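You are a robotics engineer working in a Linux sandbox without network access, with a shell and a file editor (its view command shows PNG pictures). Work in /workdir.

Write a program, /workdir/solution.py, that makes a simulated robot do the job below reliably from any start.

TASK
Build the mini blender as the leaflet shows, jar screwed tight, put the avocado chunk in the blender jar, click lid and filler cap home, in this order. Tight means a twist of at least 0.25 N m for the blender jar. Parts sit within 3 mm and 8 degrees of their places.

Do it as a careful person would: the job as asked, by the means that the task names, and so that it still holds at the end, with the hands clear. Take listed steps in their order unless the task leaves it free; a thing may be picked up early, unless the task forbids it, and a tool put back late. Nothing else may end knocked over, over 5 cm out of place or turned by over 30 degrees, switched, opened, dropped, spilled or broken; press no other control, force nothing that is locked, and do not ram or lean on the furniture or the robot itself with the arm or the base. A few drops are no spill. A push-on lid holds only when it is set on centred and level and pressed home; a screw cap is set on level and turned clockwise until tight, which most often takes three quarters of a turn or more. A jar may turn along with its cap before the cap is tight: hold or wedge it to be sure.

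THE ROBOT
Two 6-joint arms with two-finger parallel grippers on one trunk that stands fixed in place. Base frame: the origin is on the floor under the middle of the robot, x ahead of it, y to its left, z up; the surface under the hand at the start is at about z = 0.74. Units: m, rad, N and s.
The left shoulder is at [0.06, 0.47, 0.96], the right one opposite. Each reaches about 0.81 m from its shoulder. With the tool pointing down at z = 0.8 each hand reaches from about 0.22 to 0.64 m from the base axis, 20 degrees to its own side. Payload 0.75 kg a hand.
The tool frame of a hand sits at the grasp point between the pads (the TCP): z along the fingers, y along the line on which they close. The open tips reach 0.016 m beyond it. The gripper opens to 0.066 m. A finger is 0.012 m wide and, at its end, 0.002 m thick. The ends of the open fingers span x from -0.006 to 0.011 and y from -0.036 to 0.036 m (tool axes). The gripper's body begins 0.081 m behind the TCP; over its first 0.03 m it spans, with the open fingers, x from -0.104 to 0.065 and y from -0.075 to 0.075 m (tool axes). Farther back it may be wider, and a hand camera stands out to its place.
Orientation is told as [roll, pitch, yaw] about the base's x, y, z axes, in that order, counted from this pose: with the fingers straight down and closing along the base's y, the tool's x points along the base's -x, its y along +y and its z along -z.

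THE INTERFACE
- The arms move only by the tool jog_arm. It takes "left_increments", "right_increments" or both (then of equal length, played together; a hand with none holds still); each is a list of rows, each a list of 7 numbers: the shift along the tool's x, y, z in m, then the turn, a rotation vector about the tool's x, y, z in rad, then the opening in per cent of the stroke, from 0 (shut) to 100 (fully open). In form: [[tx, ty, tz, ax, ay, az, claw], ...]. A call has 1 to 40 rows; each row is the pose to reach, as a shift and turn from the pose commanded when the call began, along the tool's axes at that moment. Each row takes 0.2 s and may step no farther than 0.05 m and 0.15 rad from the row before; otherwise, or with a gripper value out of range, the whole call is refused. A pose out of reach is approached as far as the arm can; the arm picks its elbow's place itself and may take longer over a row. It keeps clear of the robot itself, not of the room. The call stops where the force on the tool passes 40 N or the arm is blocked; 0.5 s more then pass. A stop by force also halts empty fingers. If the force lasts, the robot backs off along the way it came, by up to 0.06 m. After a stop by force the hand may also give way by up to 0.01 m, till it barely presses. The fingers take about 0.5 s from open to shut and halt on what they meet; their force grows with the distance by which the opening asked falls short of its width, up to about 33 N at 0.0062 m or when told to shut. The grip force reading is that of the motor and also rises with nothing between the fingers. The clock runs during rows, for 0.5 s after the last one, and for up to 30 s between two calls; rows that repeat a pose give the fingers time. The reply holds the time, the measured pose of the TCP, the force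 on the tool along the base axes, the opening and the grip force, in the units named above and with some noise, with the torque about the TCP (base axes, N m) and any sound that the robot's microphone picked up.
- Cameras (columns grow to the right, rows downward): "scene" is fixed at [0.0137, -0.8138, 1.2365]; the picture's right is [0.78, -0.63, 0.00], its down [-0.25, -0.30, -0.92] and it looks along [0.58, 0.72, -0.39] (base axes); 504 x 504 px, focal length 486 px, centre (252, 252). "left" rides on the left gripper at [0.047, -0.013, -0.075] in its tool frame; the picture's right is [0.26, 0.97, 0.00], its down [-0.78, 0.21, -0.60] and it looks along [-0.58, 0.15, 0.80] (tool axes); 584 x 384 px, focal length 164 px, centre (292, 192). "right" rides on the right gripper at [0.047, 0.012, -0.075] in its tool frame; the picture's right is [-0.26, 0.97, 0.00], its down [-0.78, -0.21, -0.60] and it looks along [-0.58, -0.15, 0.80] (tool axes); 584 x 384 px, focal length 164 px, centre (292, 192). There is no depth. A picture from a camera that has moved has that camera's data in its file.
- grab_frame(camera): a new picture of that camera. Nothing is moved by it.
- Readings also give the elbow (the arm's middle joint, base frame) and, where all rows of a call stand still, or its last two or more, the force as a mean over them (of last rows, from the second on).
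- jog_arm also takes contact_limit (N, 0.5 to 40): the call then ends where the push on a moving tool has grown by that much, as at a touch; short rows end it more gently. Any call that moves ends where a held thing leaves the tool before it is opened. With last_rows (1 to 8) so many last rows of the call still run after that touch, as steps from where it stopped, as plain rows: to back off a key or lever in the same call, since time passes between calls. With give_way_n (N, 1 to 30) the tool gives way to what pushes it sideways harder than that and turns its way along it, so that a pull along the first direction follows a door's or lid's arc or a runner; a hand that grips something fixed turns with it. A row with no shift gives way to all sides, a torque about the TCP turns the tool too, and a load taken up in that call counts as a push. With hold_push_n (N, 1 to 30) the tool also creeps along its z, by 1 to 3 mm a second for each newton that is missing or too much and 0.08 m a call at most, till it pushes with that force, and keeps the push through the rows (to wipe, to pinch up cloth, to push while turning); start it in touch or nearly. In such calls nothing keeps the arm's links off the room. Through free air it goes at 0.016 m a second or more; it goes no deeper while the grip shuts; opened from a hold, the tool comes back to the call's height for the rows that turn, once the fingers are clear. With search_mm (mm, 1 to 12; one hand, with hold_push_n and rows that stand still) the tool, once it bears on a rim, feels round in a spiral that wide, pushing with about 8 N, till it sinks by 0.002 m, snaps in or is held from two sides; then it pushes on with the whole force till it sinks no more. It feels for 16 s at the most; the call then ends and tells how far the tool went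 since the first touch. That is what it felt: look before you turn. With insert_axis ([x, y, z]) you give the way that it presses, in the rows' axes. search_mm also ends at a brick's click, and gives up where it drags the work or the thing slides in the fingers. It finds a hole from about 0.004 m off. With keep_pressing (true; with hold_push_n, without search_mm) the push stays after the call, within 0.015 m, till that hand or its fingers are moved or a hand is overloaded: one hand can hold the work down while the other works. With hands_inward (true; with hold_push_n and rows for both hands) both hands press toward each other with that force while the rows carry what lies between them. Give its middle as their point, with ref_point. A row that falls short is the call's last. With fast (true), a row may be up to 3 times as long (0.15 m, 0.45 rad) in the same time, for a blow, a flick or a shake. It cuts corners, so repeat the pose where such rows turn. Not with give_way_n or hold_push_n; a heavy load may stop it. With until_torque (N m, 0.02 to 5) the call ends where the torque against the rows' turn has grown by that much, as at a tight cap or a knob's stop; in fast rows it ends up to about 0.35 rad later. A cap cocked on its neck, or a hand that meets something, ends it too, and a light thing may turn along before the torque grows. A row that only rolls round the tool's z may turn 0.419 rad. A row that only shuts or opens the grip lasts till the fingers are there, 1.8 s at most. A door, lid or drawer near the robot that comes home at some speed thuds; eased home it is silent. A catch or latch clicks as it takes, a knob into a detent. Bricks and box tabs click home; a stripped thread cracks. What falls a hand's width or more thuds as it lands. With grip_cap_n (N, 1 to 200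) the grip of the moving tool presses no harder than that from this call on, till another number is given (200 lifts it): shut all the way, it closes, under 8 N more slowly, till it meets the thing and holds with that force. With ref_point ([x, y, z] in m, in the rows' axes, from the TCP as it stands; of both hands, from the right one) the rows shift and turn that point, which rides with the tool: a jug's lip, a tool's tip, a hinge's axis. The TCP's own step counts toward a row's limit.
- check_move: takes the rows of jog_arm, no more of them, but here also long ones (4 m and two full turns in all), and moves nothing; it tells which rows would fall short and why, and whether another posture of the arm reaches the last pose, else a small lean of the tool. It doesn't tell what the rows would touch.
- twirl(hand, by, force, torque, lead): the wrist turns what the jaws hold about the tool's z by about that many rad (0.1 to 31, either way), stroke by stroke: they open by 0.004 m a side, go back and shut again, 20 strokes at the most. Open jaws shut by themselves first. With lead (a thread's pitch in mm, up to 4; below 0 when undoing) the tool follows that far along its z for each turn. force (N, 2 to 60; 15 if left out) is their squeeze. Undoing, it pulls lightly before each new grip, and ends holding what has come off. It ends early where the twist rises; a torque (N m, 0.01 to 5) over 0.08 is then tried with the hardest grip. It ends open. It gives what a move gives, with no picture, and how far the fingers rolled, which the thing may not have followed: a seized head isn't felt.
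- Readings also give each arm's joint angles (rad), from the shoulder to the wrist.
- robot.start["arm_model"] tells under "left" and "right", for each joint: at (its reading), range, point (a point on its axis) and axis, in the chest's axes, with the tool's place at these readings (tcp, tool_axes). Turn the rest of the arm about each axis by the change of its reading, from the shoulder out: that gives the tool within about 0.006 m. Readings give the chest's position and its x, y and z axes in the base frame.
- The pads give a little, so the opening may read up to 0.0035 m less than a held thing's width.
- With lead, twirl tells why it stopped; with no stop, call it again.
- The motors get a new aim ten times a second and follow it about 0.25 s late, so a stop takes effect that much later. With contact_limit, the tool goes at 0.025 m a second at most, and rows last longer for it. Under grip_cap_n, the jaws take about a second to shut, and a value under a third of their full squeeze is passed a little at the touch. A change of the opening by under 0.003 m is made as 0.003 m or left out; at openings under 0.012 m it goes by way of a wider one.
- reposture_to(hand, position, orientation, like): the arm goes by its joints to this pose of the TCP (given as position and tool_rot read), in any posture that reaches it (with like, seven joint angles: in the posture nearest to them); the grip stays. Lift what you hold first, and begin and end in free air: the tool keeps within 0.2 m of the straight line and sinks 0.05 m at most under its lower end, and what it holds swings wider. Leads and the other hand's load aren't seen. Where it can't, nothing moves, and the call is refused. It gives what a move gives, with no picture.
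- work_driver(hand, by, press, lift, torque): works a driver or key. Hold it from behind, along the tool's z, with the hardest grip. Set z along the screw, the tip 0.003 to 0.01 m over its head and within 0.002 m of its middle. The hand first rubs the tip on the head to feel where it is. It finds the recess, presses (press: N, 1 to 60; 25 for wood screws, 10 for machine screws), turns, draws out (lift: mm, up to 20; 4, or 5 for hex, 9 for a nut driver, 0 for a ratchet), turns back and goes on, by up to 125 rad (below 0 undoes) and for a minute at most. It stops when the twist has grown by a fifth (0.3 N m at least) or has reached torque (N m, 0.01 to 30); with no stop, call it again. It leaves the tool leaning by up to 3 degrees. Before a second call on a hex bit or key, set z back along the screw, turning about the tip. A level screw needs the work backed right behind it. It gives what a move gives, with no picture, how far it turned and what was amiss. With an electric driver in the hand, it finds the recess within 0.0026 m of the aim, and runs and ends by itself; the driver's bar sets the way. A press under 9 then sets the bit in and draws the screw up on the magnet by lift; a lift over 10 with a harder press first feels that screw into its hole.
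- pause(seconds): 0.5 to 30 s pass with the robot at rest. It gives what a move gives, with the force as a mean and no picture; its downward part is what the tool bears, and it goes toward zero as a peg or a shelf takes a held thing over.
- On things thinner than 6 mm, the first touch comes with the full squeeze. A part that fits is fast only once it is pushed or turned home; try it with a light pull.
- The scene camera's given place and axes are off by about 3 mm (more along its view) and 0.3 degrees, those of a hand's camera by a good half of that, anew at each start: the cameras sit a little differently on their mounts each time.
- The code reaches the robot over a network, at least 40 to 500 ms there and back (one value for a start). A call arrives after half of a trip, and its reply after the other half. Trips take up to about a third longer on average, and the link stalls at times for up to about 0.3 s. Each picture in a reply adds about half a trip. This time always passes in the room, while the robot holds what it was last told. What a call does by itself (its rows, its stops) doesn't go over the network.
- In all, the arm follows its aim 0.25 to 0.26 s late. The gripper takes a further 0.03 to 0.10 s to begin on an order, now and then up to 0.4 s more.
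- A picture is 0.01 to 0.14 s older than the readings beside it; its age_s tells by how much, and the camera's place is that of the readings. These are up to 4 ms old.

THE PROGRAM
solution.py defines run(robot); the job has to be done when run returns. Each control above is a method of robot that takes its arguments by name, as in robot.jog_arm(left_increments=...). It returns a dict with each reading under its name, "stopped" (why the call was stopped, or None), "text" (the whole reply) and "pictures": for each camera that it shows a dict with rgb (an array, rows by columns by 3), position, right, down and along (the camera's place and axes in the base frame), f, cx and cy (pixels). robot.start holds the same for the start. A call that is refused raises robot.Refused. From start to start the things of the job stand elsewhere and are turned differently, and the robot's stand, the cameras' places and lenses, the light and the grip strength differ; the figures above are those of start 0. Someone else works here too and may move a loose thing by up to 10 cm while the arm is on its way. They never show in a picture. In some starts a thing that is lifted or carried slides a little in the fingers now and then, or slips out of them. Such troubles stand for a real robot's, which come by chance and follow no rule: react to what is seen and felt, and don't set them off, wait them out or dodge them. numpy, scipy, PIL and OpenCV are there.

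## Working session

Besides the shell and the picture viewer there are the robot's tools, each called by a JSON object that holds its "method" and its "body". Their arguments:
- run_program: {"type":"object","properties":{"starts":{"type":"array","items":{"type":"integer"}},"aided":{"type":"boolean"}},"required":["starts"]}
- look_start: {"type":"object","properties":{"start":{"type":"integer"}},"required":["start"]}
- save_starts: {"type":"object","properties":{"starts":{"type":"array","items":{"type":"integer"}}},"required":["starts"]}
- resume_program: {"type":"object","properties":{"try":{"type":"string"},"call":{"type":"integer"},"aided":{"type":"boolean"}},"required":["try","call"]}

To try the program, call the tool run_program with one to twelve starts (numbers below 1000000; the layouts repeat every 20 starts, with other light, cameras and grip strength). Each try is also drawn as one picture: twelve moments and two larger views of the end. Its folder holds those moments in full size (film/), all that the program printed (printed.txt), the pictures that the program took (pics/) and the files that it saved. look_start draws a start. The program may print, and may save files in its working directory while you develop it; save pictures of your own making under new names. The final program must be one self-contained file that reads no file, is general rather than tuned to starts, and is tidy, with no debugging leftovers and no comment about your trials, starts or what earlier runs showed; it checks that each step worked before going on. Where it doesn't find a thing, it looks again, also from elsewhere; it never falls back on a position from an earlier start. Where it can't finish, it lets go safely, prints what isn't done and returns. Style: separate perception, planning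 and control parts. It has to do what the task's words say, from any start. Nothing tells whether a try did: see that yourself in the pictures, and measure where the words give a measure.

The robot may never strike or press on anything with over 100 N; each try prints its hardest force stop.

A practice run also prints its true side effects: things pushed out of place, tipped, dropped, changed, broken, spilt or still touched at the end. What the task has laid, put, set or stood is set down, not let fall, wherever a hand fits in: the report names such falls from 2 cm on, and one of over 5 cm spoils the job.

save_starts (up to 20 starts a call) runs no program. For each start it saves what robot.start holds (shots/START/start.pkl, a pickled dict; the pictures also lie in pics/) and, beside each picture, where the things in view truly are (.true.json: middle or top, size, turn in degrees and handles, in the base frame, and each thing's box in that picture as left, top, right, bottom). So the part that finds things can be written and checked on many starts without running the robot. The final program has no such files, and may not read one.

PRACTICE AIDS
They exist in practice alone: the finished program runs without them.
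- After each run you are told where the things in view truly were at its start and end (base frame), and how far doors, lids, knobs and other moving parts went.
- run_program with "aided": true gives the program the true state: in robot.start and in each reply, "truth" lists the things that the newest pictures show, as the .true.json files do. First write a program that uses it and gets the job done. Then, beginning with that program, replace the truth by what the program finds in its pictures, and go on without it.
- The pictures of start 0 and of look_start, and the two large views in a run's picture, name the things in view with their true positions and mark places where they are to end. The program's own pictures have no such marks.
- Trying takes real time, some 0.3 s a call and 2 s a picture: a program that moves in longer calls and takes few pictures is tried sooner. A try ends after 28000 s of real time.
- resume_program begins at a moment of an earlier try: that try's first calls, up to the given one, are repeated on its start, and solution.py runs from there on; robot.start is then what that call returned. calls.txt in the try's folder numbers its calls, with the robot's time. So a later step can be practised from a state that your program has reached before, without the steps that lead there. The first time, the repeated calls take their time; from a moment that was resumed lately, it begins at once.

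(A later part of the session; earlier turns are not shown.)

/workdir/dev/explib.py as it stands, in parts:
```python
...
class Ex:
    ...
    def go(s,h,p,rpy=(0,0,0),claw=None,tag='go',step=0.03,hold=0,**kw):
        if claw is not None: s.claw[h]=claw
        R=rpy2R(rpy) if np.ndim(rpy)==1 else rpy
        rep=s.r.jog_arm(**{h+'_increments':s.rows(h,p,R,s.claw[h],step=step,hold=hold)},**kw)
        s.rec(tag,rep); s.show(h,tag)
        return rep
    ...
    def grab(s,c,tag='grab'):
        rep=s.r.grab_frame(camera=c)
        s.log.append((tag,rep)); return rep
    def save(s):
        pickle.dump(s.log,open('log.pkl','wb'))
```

```bash
cd /workdir; ls -R runs/003_start0 | head -50; head -c 5000 runs/003_start0/printed.txt; cat runs/003_start0/calls.txt | cut -c1-200
```

```text
runs/003_start0:
calls.txt
film
film.png
log.pkl
pics
printed.txt
solution.py

runs/003_start0/film:
00_0s.png
01_6s.png
02_6s.png
03_11s.png
04_11s.png
05_17s.png
06_17s.png
07_23s.png
08_23s.png
09_28s.png
10_28s.png
11_28s.png

runs/003_start0/pics:
000_left.json
000_left.png
000_right.json
000_right.png
000_scene.json
000_scene.png
002_left.json
002_left.png
/workdir/runs/003_start0 ['.link', 'solution.py', 'printed.txt', 'pics'] ['Refused', 'start']
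1 go t 1.6 right [0.3617, -0.349, 1.0297] [0.005, 0.005, -0.005] F [3.3, 1.1, 1.2] T [-0.05, 0.06, 0.0] w 0.066 0.0 None []
time_s: 1.6
left_position: [0.341, 0.087, 1.003]
left_tool_rot: [0.014, 0.012, -0.005]
left_wrist_force: [-0.9, 0.9, 0.4]
left_torque: [-0.05, -0.06, 0.01]
left_gripper_width: 0.066
left_finger_force: 0.0
left_joint angles: [0.937, 0.428, 0.0, 1.161, 0.002, 1.571, 0.932]
left_elbow: [0.1659, 0.326, 1.208]
right_position: [0.3617, -0.349, 1.0297]
right_tool_rot: [0.005, 0.005, -0.005]
right_wrist_force: [3.3, 1.1, 1.2]
right_torque: [-0.05, 0.06, 0.0]
right_gripper_width: 0.066
right_finger_force: 0.0
right_joint angles: [0.377, -0.105, 0.0, 1.794, 0.007, 1.457, 0.38]
right_elbow: [0.0859, -0.4601, 1.2652]
right joints allow a turn about the tool's z of: [2.618, -3.316]
chest position: [-0.0002, 0.0, 0.9599]
chest axes: [[1.0, 0.0, 0.0], [0.0, 1.0, 0.0], [0.0, 0.0, 1.0]]
['stopped', 'text', 'time_s', 'left_position', 'left_tool_rot', 'left_wrist_force', 'left_torque', 'left_gripper_width', 'left_finger_force', 'left_joint angles', 'left_elbow', 'right_position', 'right_tool_rot', 'right_wrist_force', 'right_torque', 'right_gripper_width', 'right_finger_force', 'right_joint angles', 'right_elbow', "right joints allow a turn about the tool's z of", 'chest position', 'chest axes', 'truth', 'pictures']
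1.265413522720337
taken
['stopped', 'text', 'taken', 'truth', 'pictures']
0.5382993221282959
time_s: 3.1
left_position: [0.341, 0.087, 1.003]
left_tool_rot: [0.014, 0.012, -0.003]
left_wrist_force: [-0.6, 0.4, -0.9]
left_mean force: [-0.43, 1.12, -0.73]
left_torque: [-0.02, -0.07, -0.01]
left_gripper_width: 0.066
left_finger_force: 0.1
left_joint angles: [0.937, 0.428, 0.0, 1.161, 0.002, 1.571, 0.932]
left_elbow: [0.1659, 0.326, 1.208]
right_position: [0.3614, -0.3489, 1.0293]
right_tool_rot: [0.007, 0.007, -0.004]
right_wrist_force: [1.8, 2.1, 0.5]
right_mean force: [2.94, 1.27, 1.07]
right_torque: [-0.04, 0.08, -0.01]
right_gripper_width: 0.066
right_finger_force: 0.1
right_joint angles: [0.377, -0.106, 0.0, 1.796, 0.009, 1.456, 0.379]
right_elbow: [0.0859, -0.4601, 1.2652]
chest position: [-0.0002, 0.0, 0.9599]
chest axes: [[1.0, 0.0, 0.0], [0.0, 1.0, 0.0], [0.0, 0.0, 1.0]]
['stopped', 'text', 'time_s', 'left_position', 'left_tool_rot', 'left_wrist_force', 'left_mean force', 'left_torque', 'left_gripper_width', 'left_finger_force', 'left_joint angles', 'left_elbow', 'right_position', 'right_tool_rot', 'right_wrist_force', 'right_mean force', 'right_torque', 'right_gripper_width', 'right_finger_force', 'right_joint angles', 'right_elbow', 'chest position', 'chest axes', 'truth', 'pictures']
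0.8868508338928223
left hand would fall short: row 1 (row 1: the arm is stretched; short by 0.383 m and 0.0 rad; no clear posture reaches the last pose from here)
['stopped', 'text', 'left hand would fall short', 'truth', 'pictures']
0.23259210586547852
3 go t 4.9 left [0.4128, 0.0313, 0.9805] [0.007, 0.002, -0.003] F [-0.9, 1.0, -0.2] T [-0.03, -0.07, 0.0] w 0.066 0.1 None []
4 go t 5.8 left [0.4143, 0.0306, 0.9733] [0.012, 0.007, -0.003] F [0.4, -0.8, 0.4] T [0.09, 0.02, 0.02] w 0.066 0.1 None []
5 go t 6.7 left [0.4166, 0.0301, 0.9691] [0.009, 0.005, -0.003] F [-1.1, 2.6, 0.2] T [0.09, 0.04, 0.02] w 0.066 0.0 None []
6 go t 7.8 left [0.4168, 0.0133, 0.9406] [-0.004, -0.005, -0.005] F [0.3, -0.1, 0.3] T [0.09, 0.05, -0.01] w 0.066 0.2 None []
7 go t 9.3 left [0.4128, -0.0133, 0.841] [0.009, 0.003, 0.0] F [-1.3, 2.0, 0.9] T [0.08, 0.0, -0.01] w 0.066 0.0 None []
8 go t 11.3 left [0.3669, 0.1378, 0.8105] [0.003, 0.011, 0.002] F [3.2, -3.0, -1.8] T [0.04, 0.04, 0.02] w 0.066 0.0 None []
9 go t 12.3 left [0.3722, 0.1334, 0.7983] [-0.019, -0.017, -0.004] F [0.8, -0.9, 0.5] T [0.01, 0.06, 0.01] w 0.066 0.0 None []
10 go t 13.6 left [0.4479, 0.1524, 0.8139] [0.004, 0.007, 0.009] F [-3.1, 2.6, -0.1] T [-0.07, -0.05, -0.01] w 0.066 0.0 None []
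11 go t 15.2 left [0.5398, 0.1425, 0.8007] [-0.002, 0.002, 0.0] F [-6.0, 3.1, 0.4] T [0.0, -0.08, -0.01] w 0.066 0.0 None []
12 go t 16.7 left [0.5291, 0.2531, 0.7979] [0.009, 0.023, 0.002] F [4.6, -1.4, -1.3] T [0.01, 0.09, 0.04] w 0.066 0.1 None []
13 go t 18.1 left [0.4789, 0.3491, 0.791] [-0.005, -0.009, -0.007] F [3.9, -1.1, -1.6] T [0.0, 0.05, 0.0] w 0.066 0.1 None []
14 go t 20.2 left [0.398, 0.2531, 0.9482] [0.007, 0.002, -0.004] F [1.3, 0.4, -2.2] T [-0.08, -0.05, 0.03] w 0.066 0.0 None []
15 go t 22.8 right [0.3212, -0.2811, 0.8062] [0.002, -0.014, 0.003] F [1.0, 0.2, 1.4] T [-0.01, 0.08, -0.03] w 0.066 0.0 None []
16 go t 24.2 right [0.3911, -0.277, 0.8058] [-0.007, 0.002, 0.003] F [-3.6, -2.1, 0.4] T [0.04, -0.1, 0.01] w 0.066 0.0 None []
17 go t 25.7 right [0.3937, -0.2751, 0.8905] [-0.012, 0.021, -0.004] F [0.4, 0.2, -2.5] T [0.02, -0.07, 0.04] w 0.066 0.2 None []
18 go t 27.2 right [0.4913, -0.2694, 0.8995] [0.012, -0.009, -0.002] F [-3.0, -1.3, -0.1] T [-0.01, -0.1 1.6 s jog_arm
2 1.8 s grab_frame
3 3.1 s pause
4 3.3 s check_move
5 4.9 s jog_arm
6 5.8 s jog_arm
7 6.7 s jog_arm
8 7.8 s jog_arm
9 9.3 s jog_arm
10 11.3 s jog_arm
11 12.3 s jog_arm
12 13.6 s jog_arm
13 15.2 s jog_arm
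14 16.7 s jog_arm
15 18.1 s jog_arm
16 20.2 s jog_arm
17 22.8 s jog_arm
18 24.2 s jog_arm
19 25.7 s jog_arm
20 27.2 s jog_arm
21 28.2 s jog_arm
```

```bash
cd /workdir && cat >> dev/explib.py <<'E'
SH={'left':np.array([0.06,0.47,0.96]),'right':np.array([0.06,-0.47,0.96])}
def radial(h,p,tilt,dyaw=0):
    d=np.array(p)-SH[h]; return [0,-np.radians(tilt),np.arctan2(d[1],d[0])+np.radians(dyaw)]
E
cat dev/explib.py > solution.py; cat >> solution.py <<'E'
def run(robot):
    e=Ex(robot)
    def v(h,p,rpy=(0,0,0),tag='v'):
        e.go(h,p,rpy,hold=1); e.grab(h,tag)
    try:
        v('left',[0.40,0.2,0.95])
        v('left',[0.37,0.137,0.82])
        v('left',[0.37,0.137,0.785])
        v('left',[0.45,0.147,0.82])
        v('left',[0.47,0.147,0.80])
        v('left',[0.537,0.145,0.79])
        v('left',[0.53,0.252,0.80])
        v('left',[0.456,0.352,0.775])
        v('left',[0.516,0.349,0.775])
        v('left',[0.40,0.25,0.95])
        v('right',[0.316,-0.283,0.79])
        v('right',[0.396,-0.274,0.79])
        e.go('right',[0.396,-0.274,0.90])
        v('right',[0.49,-0.27,0.89])
        e.go('right',[0.49,-0.27,0.93])
        p=[0.516,-0.028,0.90]; v('right',p,radial('right',p,25))
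        p=[0.516,-0.028,0.85]; v('right',p,radial('right',p,25))
        p=[0.53,-0.014,0.845]; v('right',p,radial('right',p,18))
        p=[0.43,-0.04,0.86]; v('right',p,radial('right',p,0,-45))
        p=[0.43,-0.03,0.80]; v('right',p,radial('right',p,0,-45))
        e.go('right',[0.43,-0.03,0.90])
        for y in [-0.05,-0.15,-0.25]:
            v('right',[0.66,y,0.93],[0,-0.5,0.1])
        for y in [-0.25,-0.15,-0.05]:
            v('right',[0.645,y,0.87 if y>-0.2 else 0.9],[0,-0.45,0.1])
    finally:
        e.save()
E
```

```text
(no output)
```

{"method": "run_program", "body": {"starts": [0], "aided": true}}

```text
start 0: the program ran to its end; ended at 51 s after 51 calls; force stops 0; side effects: none; picture: runs/004_start0/film.png
truly, at the start (base frame, m): jar collar middle [0.45, 0.147, 0.762], turned -30.0 degrees; spindle plate middle [0.545, 0.252, 0.758], turned -70.0 degrees; sealing ring middle [0.537, 0.145, 0.748], turned -90.0 degrees; drive coupling middle [0.37, 0.137, 0.751], turned -90.0 degrees; speed knob middle [0.456, 0.352, 0.748], turned -93.0 degrees; blunt beater middle [0.516, 0.349, 0.748], turned -112.0 degrees; blender jar middle [0.491, -0.255, 0.799], turned -91.0 degrees; avocado chunk middle [0.357, -0.167, 0.757], turned 114.0 degrees; blender jar top [0.491, -0.27, 0.759], turned 89.0 degrees; jar lid middle [0.396, -0.274, 0.755], turned -91.0 degrees; filler cap middle [0.316, -0.283, 0.754], turned -91.0 degrees; pink drying tray middle [0.416, -0.224, 0.746], turned -91.0 degrees; blue drying tray middle [0.455, 0.197, 0.747], turned -90.0 degrees; mini blender base middle [0.495, -0.028, 0.782], turned -90.0 degrees; yellow t-shirt middle [0.671, 0.233, 0.772], its own corners (two of the hem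, then the upper outer ends) [[0.751, 0.237, 0.741], [0.679, 0.229, 0.741], [0.623, 0.331, 0.741], [0.727, 0.156, 0.741]], the middle of its top edge [0.588, 0.256, 0.746], 21% lying open
truly, at the end (base frame, m): jar collar middle [0.45, 0.147, 0.762], turned -30.0 degrees; spindle plate middle [0.545, 0.252, 0.758], turned -70.0 degrees; sealing ring middle [0.537, 0.145, 0.748], turned -90.0 degrees; drive coupling middle [0.37, 0.137, 0.751], turned -90.0 degrees; speed knob middle [0.456, 0.352, 0.748], turned -93.0 degrees; blunt beater middle [0.516, 0.349, 0.748], turned -112.0 degrees; blender jar middle [0.491, -0.255, 0.799], turned -91.0 degrees; avocado chunk middle [0.357, -0.167, 0.757], turned 114.0 degrees; blender jar top [0.491, -0.27, 0.759], turned 89.0 degrees; jar lid middle [0.396, -0.274, 0.755], turned -91.0 degrees; filler cap middle [0.316, -0.283, 0.754], turned -91.0 degrees; mini blender base middle [0.493, -0.032, 0.782], turned -94.0 degrees; blue drying tray middle [0.455, 0.197, 0.747], turned -90.0 degrees; leaflet middle [0.874, -0.267, 0.873], turned -89.0 degrees; pink drying tray middle [0.416, -0.224, 0.746], turned -91.0 degrees; yellow t-shirt middle [0.671, 0.233, 0.772], its own corners (two of the hem, then the upper outer ends) [[0.751, 0.237, 0.741], [0.679, 0.229, 0.741], [0.623, 0.331, 0.741], [0.727, 0.156, 0.741]], the middle of its top edge [0.588, 0.256, 0.746], 21% lying open
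, -0.7, -2.3] T [0.03, 0.06, 0.05] w 0.066 0.0 None []
17 go t 16.4 left [0.516, 0.3485, 0.7833] [-0.007, -0.014, 0.004] F [-3.8, 1.2, 0.9] T [-0.05, -0.07, 0.03] w 0.066 0.1 None []
19 go t 19.1 left [0.4002, 0.2504, 0.941] [0.019, 0.017, -0.009] F [0.4, 0.1, -2.6] T [-0.06, -0.09, 0.04] w 0.066 0.0 None []
21 go t 22.1 right [0.318, -0.2806, 0.7967] [0.012, -0.012, -0.002] F [-0.1, 0.2, 1.7] T [-0.06, 0.07, 0.0] w 0.066 0.0 None []
23 go t 23.9 right [0.3908, -0.2739, 0.7841] [-0.009, 0.007, 0.0] F [-2.9, -1.6, 1.1] T [0.06, -0.07, -0.01] w 0.066 0.0 None []
25 go t 25.7 right [0.3957, -0.2759, 0.8888] [-0.012, 0.025, 0.002] F [-0.5, 0.2, -2.1] T [0.01, -0.1, 0.01] w 0.066 0.0 None []
26 go t 27.4 right [0.4923, -0.2699, 0.9017] [0.014, -0.014, -0.001] F [-3.3, -1.4, 0.0] T [0.03, -0.07, 0.0] w 0.066 0.0 None []
28 go t 28.5 right [0.4894, -0.2723, 0.9172] [-0.009, 0.021, -0.002] F [-0.6, 0.4, -2.1] T [0.07, -0.04, 0.01] w 0.066 0.0 None []
29 go t 31.2 right [0.5159, -0.0275, 0.9136] [-0.016, -0.447, 0.779] F [-3.5, -4.3, 0.2] T [-0.01, 0.08, -0.03] w 0.066 0.1 None []
31 go t 33.0 right [0.5201, -0.0237, 0.8573] [-0.007, -0.455, 0.775] F [0.2, 0.1, 1.5] T [-0.06, 0.06, 0.02] w 0.066 0.0 None []
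33 go t 34.6 right [0.5291, -0.0148, 0.8435] [0.003, -0.307, 0.773] F [-7.3, -6.8, 3.7] T [0.06, 0.04, 0.11] w 0.066 0.0 None []
35 go t 37.1 right [0.4292, -0.042, 0.8411] [-0.018, 0.014, 0.077] F [4.5, 6.0, -0.7] T [-0.09, 0.05, 0.0] w 0.066 0.0 None []
37 go t 38.7 right [0.431, -0.0303, 0.8161] [0.009, -0.011, 0.082] F [-3.7, -4.8, 1.0] T [-0.1, 0.1, 0.02] w 0.066 0.0 None []
39 go t 40.4 right [0.4293, -0.0306, 0.8868] [-0.01, 0.007, -0.005] F [-0.4, -2.5, -1.4] T [0.01, -0.05, 0.03] w 0.066 0.1 None []
40 go t 41.6 right [0.4805, -0.0358, 0.9043] [0.014, -0.11, 0.009] F [-3.0, -4.3, -0.6] T [0.08, 0.0, 0.0] w 0.066 0.1 None []
42 go t 43.7 right [0.6081, -0.1155, 0.9175] [0.01, -0.375, 0.075] F [0.2, 0.1, 0.4] T [-0.03, 0.1, 0.02] w 0.066 0.0 None []
44 go t 46.0 right [0.6604, -0.2505, 0.9215] [-0.002, -0.491, 0.103] F [7.3, 3.2, 0.9] T [-0.07, 0.04, -0.03] w 0.066 0.1 None []
46 go t 47.4 right [0.6444, -0.2493, 0.9] [0.0, -0.454, 0.103] F [6.9, 4.3, -0.1] T [-0.06, 0.07, 0.0] w 0.066 0.0 None []
48 go t 49.3 right [0.6437, -0.1476, 0.8866] [0.012, -0.469, 0.101] F [-5.8, -4.3, -1.1] T [0.08, -0.03, 0.03] w 0.066 0.0 None []
50 go t 50.6 right [0.6439, -0.1273, 0.8809] [0.007, -0.462, 0.098] F [-4.3, -2.7, -0.1] T [0.05, -0.05, 0.03] w 0.066 0.0 None []
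```

```bash
cd /workdir; cat > dev/mont.py <<'E'
import sys,glob
from PIL import Image, ImageDraw
def mont(files,out,cols=3,crop=None,scale=1.0,gamma=1.0):
    ims=[]
    for f in files:
        im=Image.open(f).convert('RGB')
        if crop: im=im.crop(crop)
        if scale!=1: im=im.resize((int(im.width*scale),int(im.height*scale)),Image.BICUBIC)
        if gamma!=1: im=im.point(lambda v:int(255*(v/255)**gamma))
        ImageDraw.Draw(im).text((3,3),f.split('/')[-1],fill=(255,0,255))
        ims.append(im)
    w=max(i.width for i in ims);h=max(i.height for i in ims)
    W=Image.new('RGB',(w*min(cols,len(ims)),h*((len(ims)+cols-1)//cols)))
    for i,im in enumerate(ims): W.paste(im,((i%cols)*w,(i//cols)*h))
    W.save(out)
if __name__=='__main__':
    import argparse
    a=argparse.ArgumentParser(); a.add_argument('files',nargs='+'); a.add_argument('-o',default='/tmp/a.png'); a.add_argument('-c',type=int,default=3); a.add_argument('--crop'); a.add_argument('-s',type=float,default=1); a.add_argument('-g',type=float,default=1)
    a=a.parse_args(); mont(a.files,a.o,a.c,tuple(map(int,a.crop.split(','))) if a.crop else None,a.s,a.g)
E
ls runs/004_start0/pics/*.png | tr '\n' ' '; F=($(ls runs/004_start0/pics/*.png | tail -n +4)); python3 dev/mont.py ${F[@]:0:9} -o /tmp/a.png; python3 dev/mont.py ${F[@]:9:9} -o /tmp/b.png; python3 dev/mont.py ${F[@]:18:9} -o /tmp/c.png
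```

```text
runs/004_start0/pics/000_left.png runs/004_start0/pics/000_right.png runs/004_start0/pics/000_scene.png runs/004_start0/pics/002_left.png runs/004_start0/pics/004_left.png runs/004_start0/pics/007_left.png runs/004_start0/pics/009_left.png runs/004_start0/pics/011_left.png runs/004_start0/pics/013_left.png runs/004_start0/pics/016_left.png runs/004_start0/pics/018_left.png runs/004_start0/pics/021_left.png runs/004_start0/pics/023_left.png runs/004_start0/pics/026_right.png runs/004_start0/pics/028_right.png runs/004_start0/pics/032_right.png runs/004_start0/pics/035_right.png runs/004_start0/pics/038_right.png runs/004_start0/pics/040_right.png runs/004_start0/pics/042_right.png runs/004_start0/pics/045_right.png runs/004_start0/pics/048_right.png runs/004_start0/pics/050_right.png runs/004_start0/pics/053_right.png runs/004_start0/pics/055_right.png runs/004_start0/pics/058_right.png runs/004_start0/pics/060_right.png 
```

View /tmp/a.png

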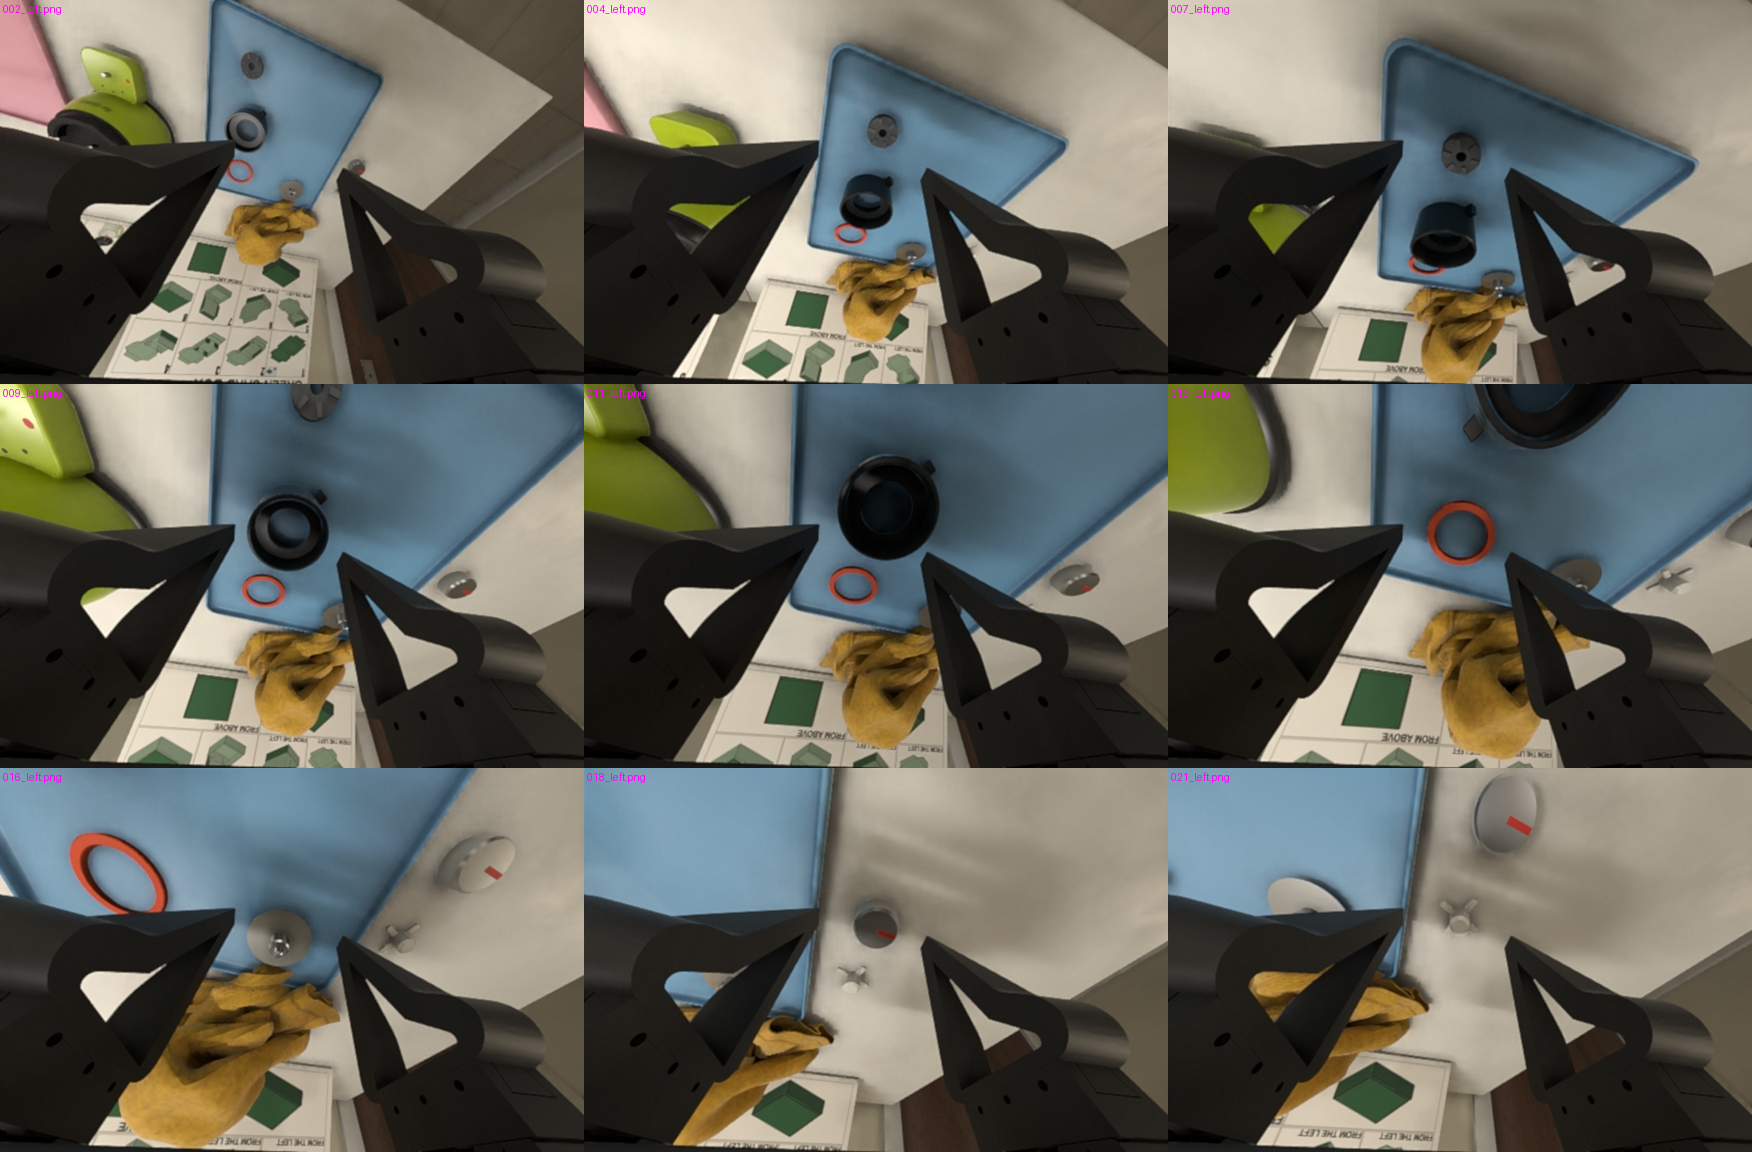

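View /tmp/b.png

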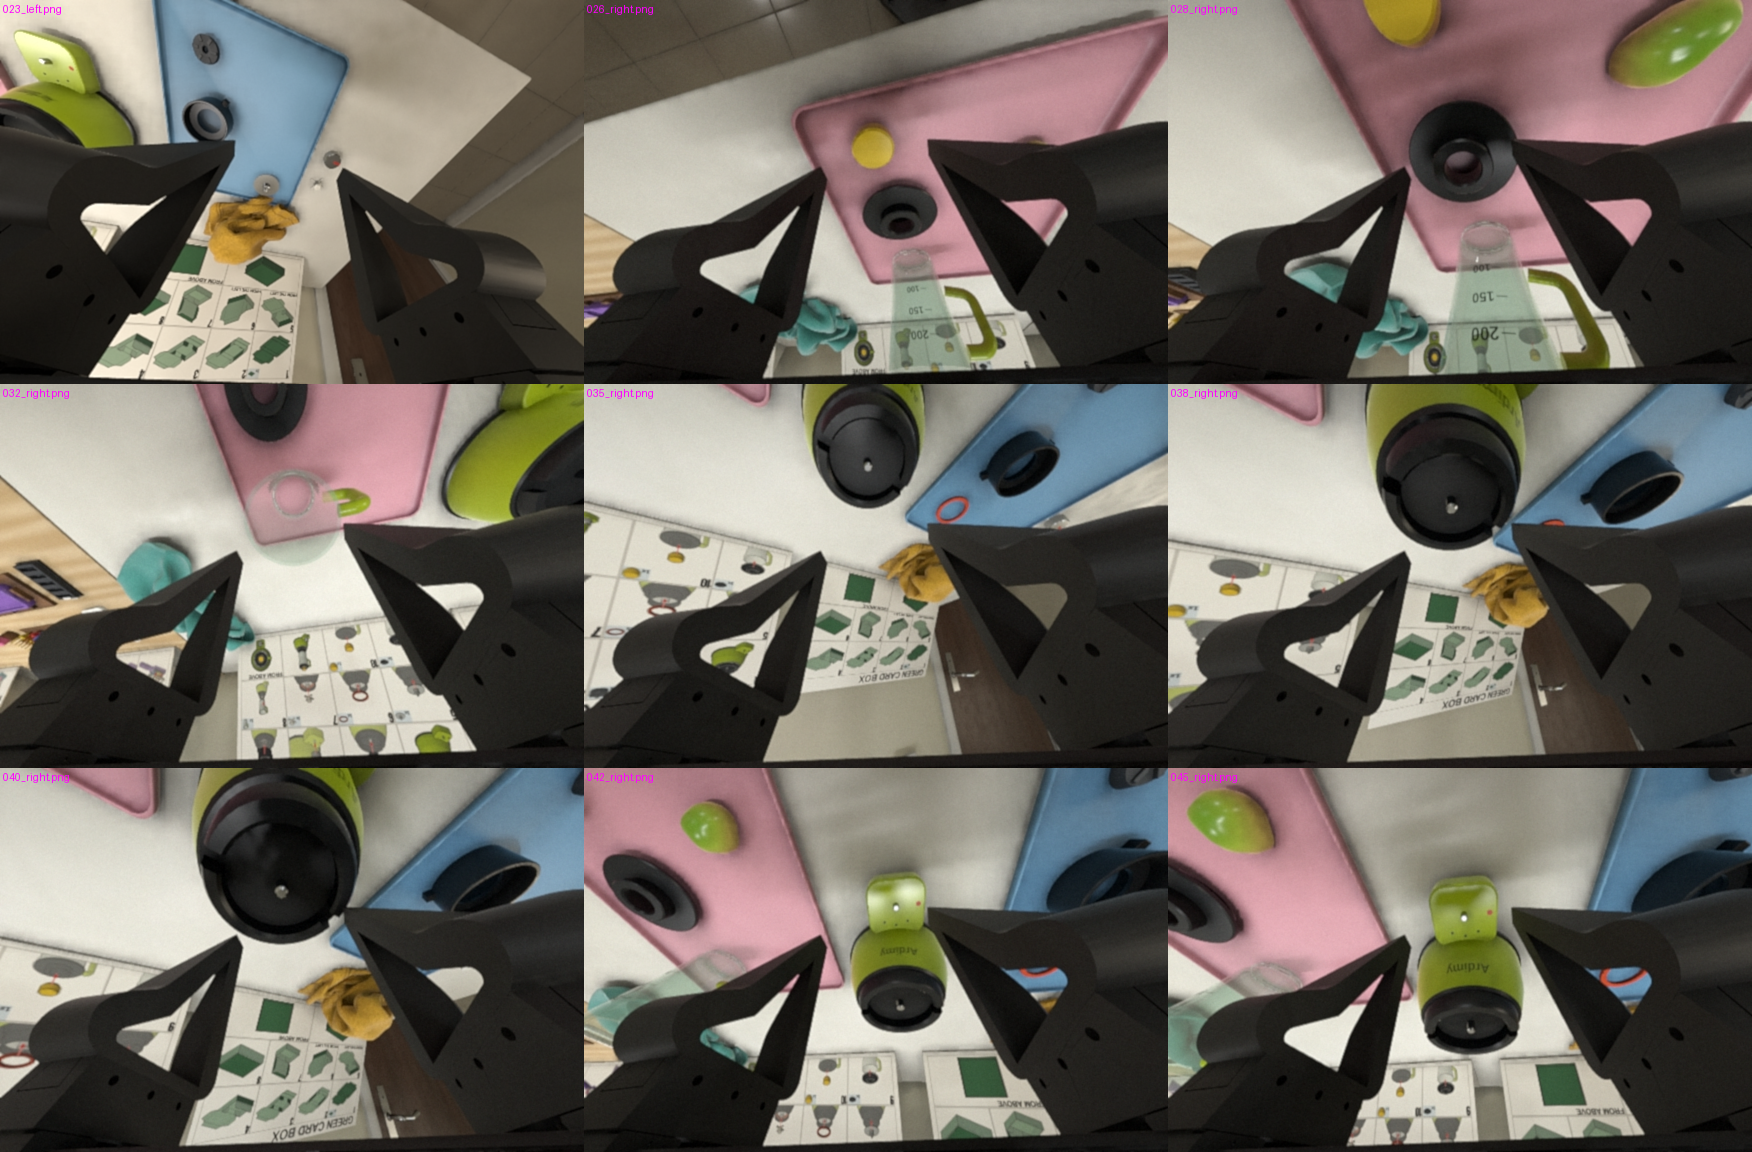

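View /tmp/c.png

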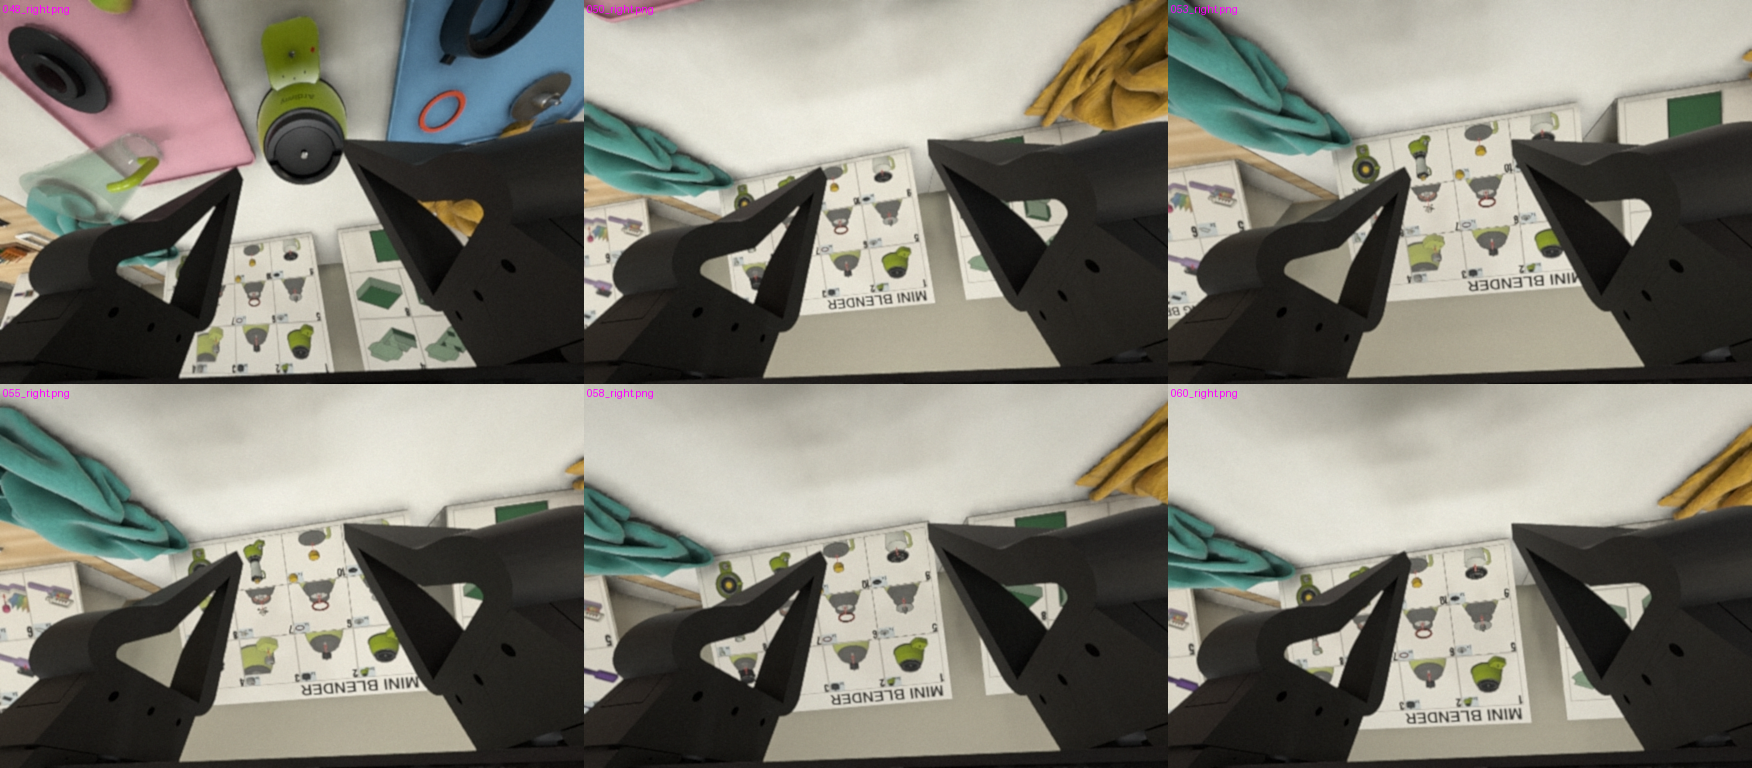

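```bash
cd /workdir; P=runs/004_start0/pics; python3 - <<'E'
from PIL import Image
P='/workdir/runs/004_start0/pics/'
L=[('040_right',(190,20,370,200),.5),('038_right',(190,10,370,190),.5),('045_right',(210,100,390,290),.6),('011_left',(230,50,380,200),.45),('009_left',(230,90,350,210),.45),('007_left',(240,110,340,210),.5),('028_right',(230,90,360,220),.5),('016_left',(230,120,330,220),.8),('021_left',(250,110,330,190),1)]
W=Image.new('RGB',(1620,1620))
for i,(f,c,g) in enumerate(L):
    im=Image.open(P+f+'.png').crop(c).resize((540,540),Image.BICUBIC).point(lambda v:int(255*(v/255)**g))
    W.paste(im,((i%3)*540,(i//3)*540))
W.save('/tmp/a.png')
E
```

```text
(no output)
```

View /tmp/a.png

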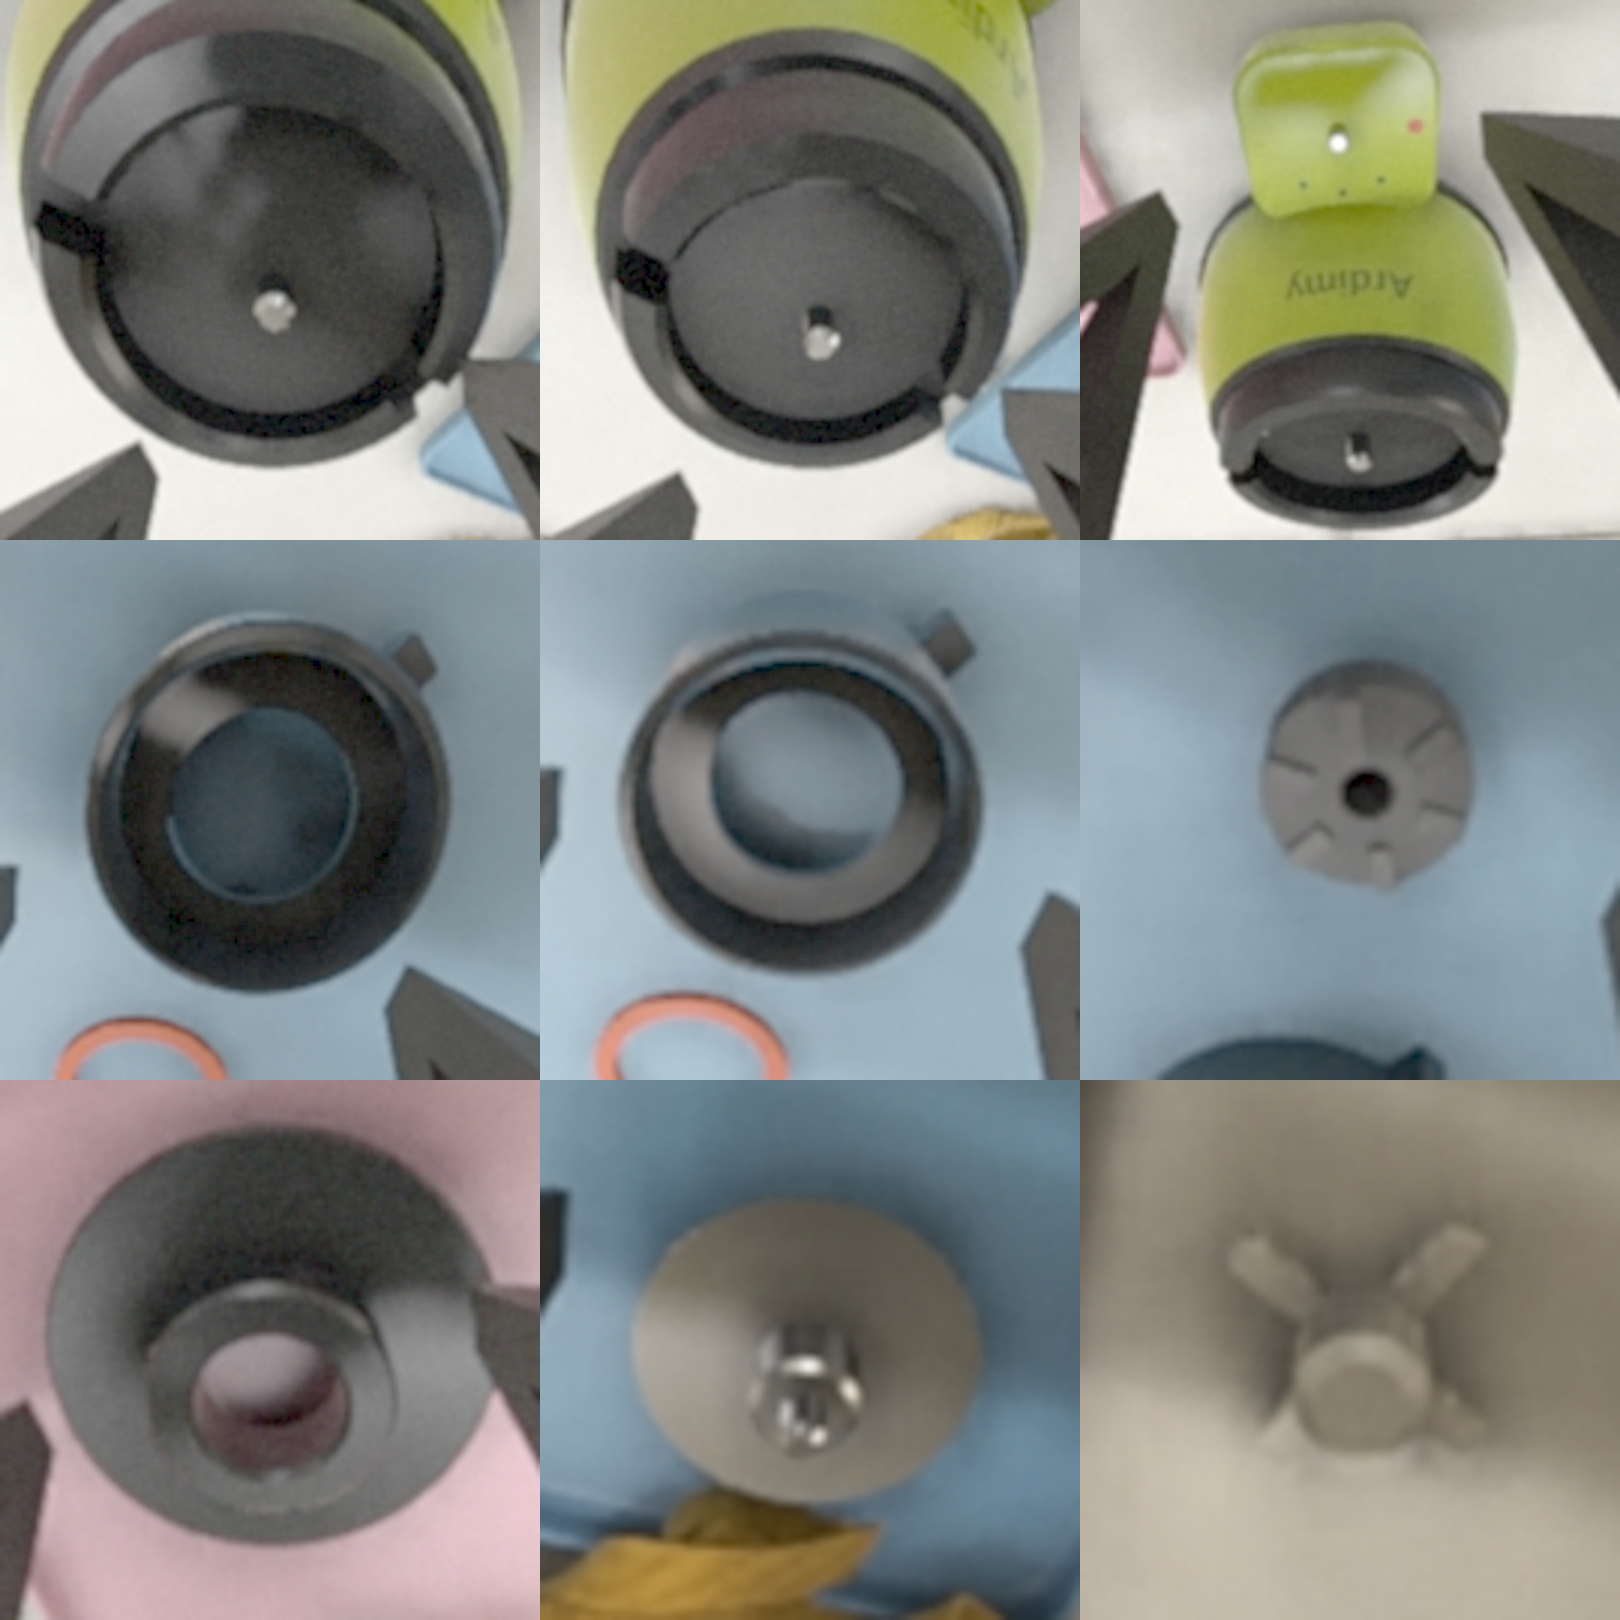

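```bash
cd /workdir; cat dev/explib.py > solution.py; cat >> solution.py <<'E'
def run(robot):
    e=Ex(robot)
    def v(h,p,rpy=(0,0,0),tag='v'):
        e.go(h,p,rpy,hold=1); e.grab(h,tag)
    try:
        e.go('right',[0.6,-0.3,1.0],[0,-1.1,0.0])
        for z,x in [(0.93,0.775),(0.87,0.745),(0.815,0.72)]:
            ys=[-0.20,-0.28,-0.36,-0.44]
            if z==0.87: ys=ys[::-1]
            for y in ys:
                if z<0.85 and y<-0.4: z=0.85
                v('right',[x,y,z+0.03],[0,-1.1,0.1])
    finally:
        e.save()
E
```

```text
(no output)
```

{"method": "run_program", "body": {"starts": [2]}}

```text
start 2: the program ran to its end; ended at 26 s after 25 calls; force stops 0; side effects: none; picture: runs/005_start2/film.png
truly, at the start (base frame, m): jar collar middle [0.4, 0.097, 0.762], turned -30.0 degrees; spindle plate middle [0.495, 0.202, 0.758], turned -70.0 degrees; sealing ring middle [0.487, 0.095, 0.748], turned -90.0 degrees; drive coupling middle [0.32, 0.087, 0.751], turned -90.0 degrees; speed knob middle [0.357, 0.296, 0.748], turned 0.0 degrees; blunt beater middle [0.378, 0.223, 0.753], turned -179.0 degrees; blender jar middle [0.457, -0.323, 0.799], turned -96.0 degrees; avocado chunk middle [0.332, -0.224, 0.757], turned 109.0 degrees; blender jar top [0.455, -0.338, 0.759], turned 84.0 degrees; jar lid middle [0.36, -0.334, 0.755], turned -96.0 degrees; filler cap middle [0.28, -0.336, 0.754], turned -96.0 degrees; mini blender base middle [0.445, -0.078, 0.782], turned -90.0 degrees; blue drying tray middle [0.405, 0.147, 0.747], turned -90.0 degrees; pink drying tray middle [0.385, -0.286, 0.746], turned -96.0 degrees
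truly, at the end (base frame, m): jar collar middle [0.4, 0.097, 0.762], turned -30.0 degrees; spindle plate middle [0.495, 0.202, 0.758], turned -70.0 degrees; sealing ring middle [0.487, 0.095, 0.748], turned -90.0 degrees; drive coupling middle [0.32, 0.087, 0.751], turned -90.0 degrees; speed knob middle [0.357, 0.296, 0.748], turned 0.0 degrees; blunt beater middle [0.378, 0.223, 0.753], turned -179.0 degrees; blender jar middle [0.457, -0.323, 0.799], turned -96.0 degrees; avocado chunk middle [0.332, -0.224, 0.757], turned 109.0 degrees; blender jar top [0.455, -0.338, 0.759], turned 84.0 degrees; jar lid middle [0.36, -0.334, 0.755], turned -96.0 degrees; filler cap middle [0.28, -0.336, 0.754], turned -96.0 degrees; leaflet middle [0.823, -0.345, 0.873], turned -91.0 degrees; hair towel middle [0.602, -0.561, 0.761], its own corners [[0.678, -0.485, 0.743], [0.61, -0.542, 0.743], [0.463, -0.507, 0.778], [0.566, -0.684, 0.746]], 28% lying open; mini blender base middle [0.445, -0.078, 0.782], turned -90.0 degrees; blue drying tray middle [0.405, 0.147, 0.747], turned -90.0 degrees; brush frame middle [0.623, -0.797, 0.744], turned 2.0 degrees
1 go t 2.7 right [0.5997, -0.3003, 1.0062] [0.04, -1.101, -0.047] F [0.1, 0.3, 1.1] T [-0.03, 0.0, -0.08] w 0.066 0.0 None []
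2 go t 5.1 right [0.7752, -0.1997, 0.9503] [-0.042, -1.093, 0.147] F [-5.8, -3.1, -0.5] T [0.01, -0.08, 0.04] w 0.066 0.1 None []
4 go t 7.1 right [0.776, -0.2825, 0.9373] [-0.004, -1.066, 0.094] F [6.7, 3.6, -0.6] T [-0.05, 0.08, -0.09] w 0.066 0.1 None []
6 go t 9.1 right [0.7752, -0.359, 0.9613] [0.021, -1.103, 0.086] F [6.9, 1.8, -1.5] T [-0.03, 0.13, -0.06] w 0.066 0.1 None []
8 go t 11.1 right [0.7761, -0.4396, 0.9603] [0.015, -1.105, 0.091] F [5.7, -0.2, -0.9] T [-0.07, -0.1, -0.03] w 0.066 0.2 None []
10 go t 13.7 right [0.7453, -0.4377, 0.9025] [-0.019, -1.096, 0.124] F [4.3, 1.2, -2.8] T [-0.09, 0.04, -0.07] w 0.066 0.0 None []
12 go t 15.8 right [0.744, -0.3974, 0.9051] [0.002, -1.1, 0.117] F [1.3, 0.8, -1.0] T [-0.05, 0.07, -0.05] w 0.066 0.1 None []
14 go t 17.4 right [0.7432, -0.3862, 0.9061] [0.005, -1.101, 0.124] F [-0.6, -0.2, -1.2] T [0.01, -0.11, 0.03] w 0.066 0.0 None []
16 go t 18.9 right [0.7442, -0.3776, 0.9104] [0.012, -1.105, 0.125] F [-1.2, -1.2, -0.2] T [-0.02, -0.1, 0.08] w 0.066 0.1 None []
18 go t 20.6 right [0.7445, -0.372, 0.9122] [0.0, -1.108, 0.145] F [-3.0, -1.3, 0.2] T [-0.01, -0.09, 0.05] w 0.066 0.1 None []
20 go t 22.0 right [0.7447, -0.3655, 0.914] [0.012, -1.119, 0.141] F [-0.5, -0.3, 0.8] T [-0.01, 0.1, 0.0] w 0.066 0.1 None []
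22 go t 23.4 right [0.7418, -0.3658, 0.9047] [0.005, -1.115, 0.15] F [1.0, -0.4, 0.4] T [0.01, 0.0, -0.01] w 0.066 0.0 None []
24 go t 25.4 right [0.7168, -0.4385, 0.857] [0.009, -1.07, 0.089] F [4.4, 0.4, -2.5] T [-0.01, 0.1, -0.07] w 0.066 0.0 None []
```

```bash
cd /workdir; D=$(ls -d runs/* | tail -1); F=($(ls $D/pics/*.png | tail -n +4)); python3 - ${F[@]} <<'E'
import sys
from PIL import Image
W=Image.new('RGB',(584*3,384*4))
for i,f in enumerate(sys.argv[1:]): W.paste(Image.open(f).rotate(180),((i%3)*584,(i//3)*384))
W.save('/tmp/a.png')
E
```

```text
(no output)
```

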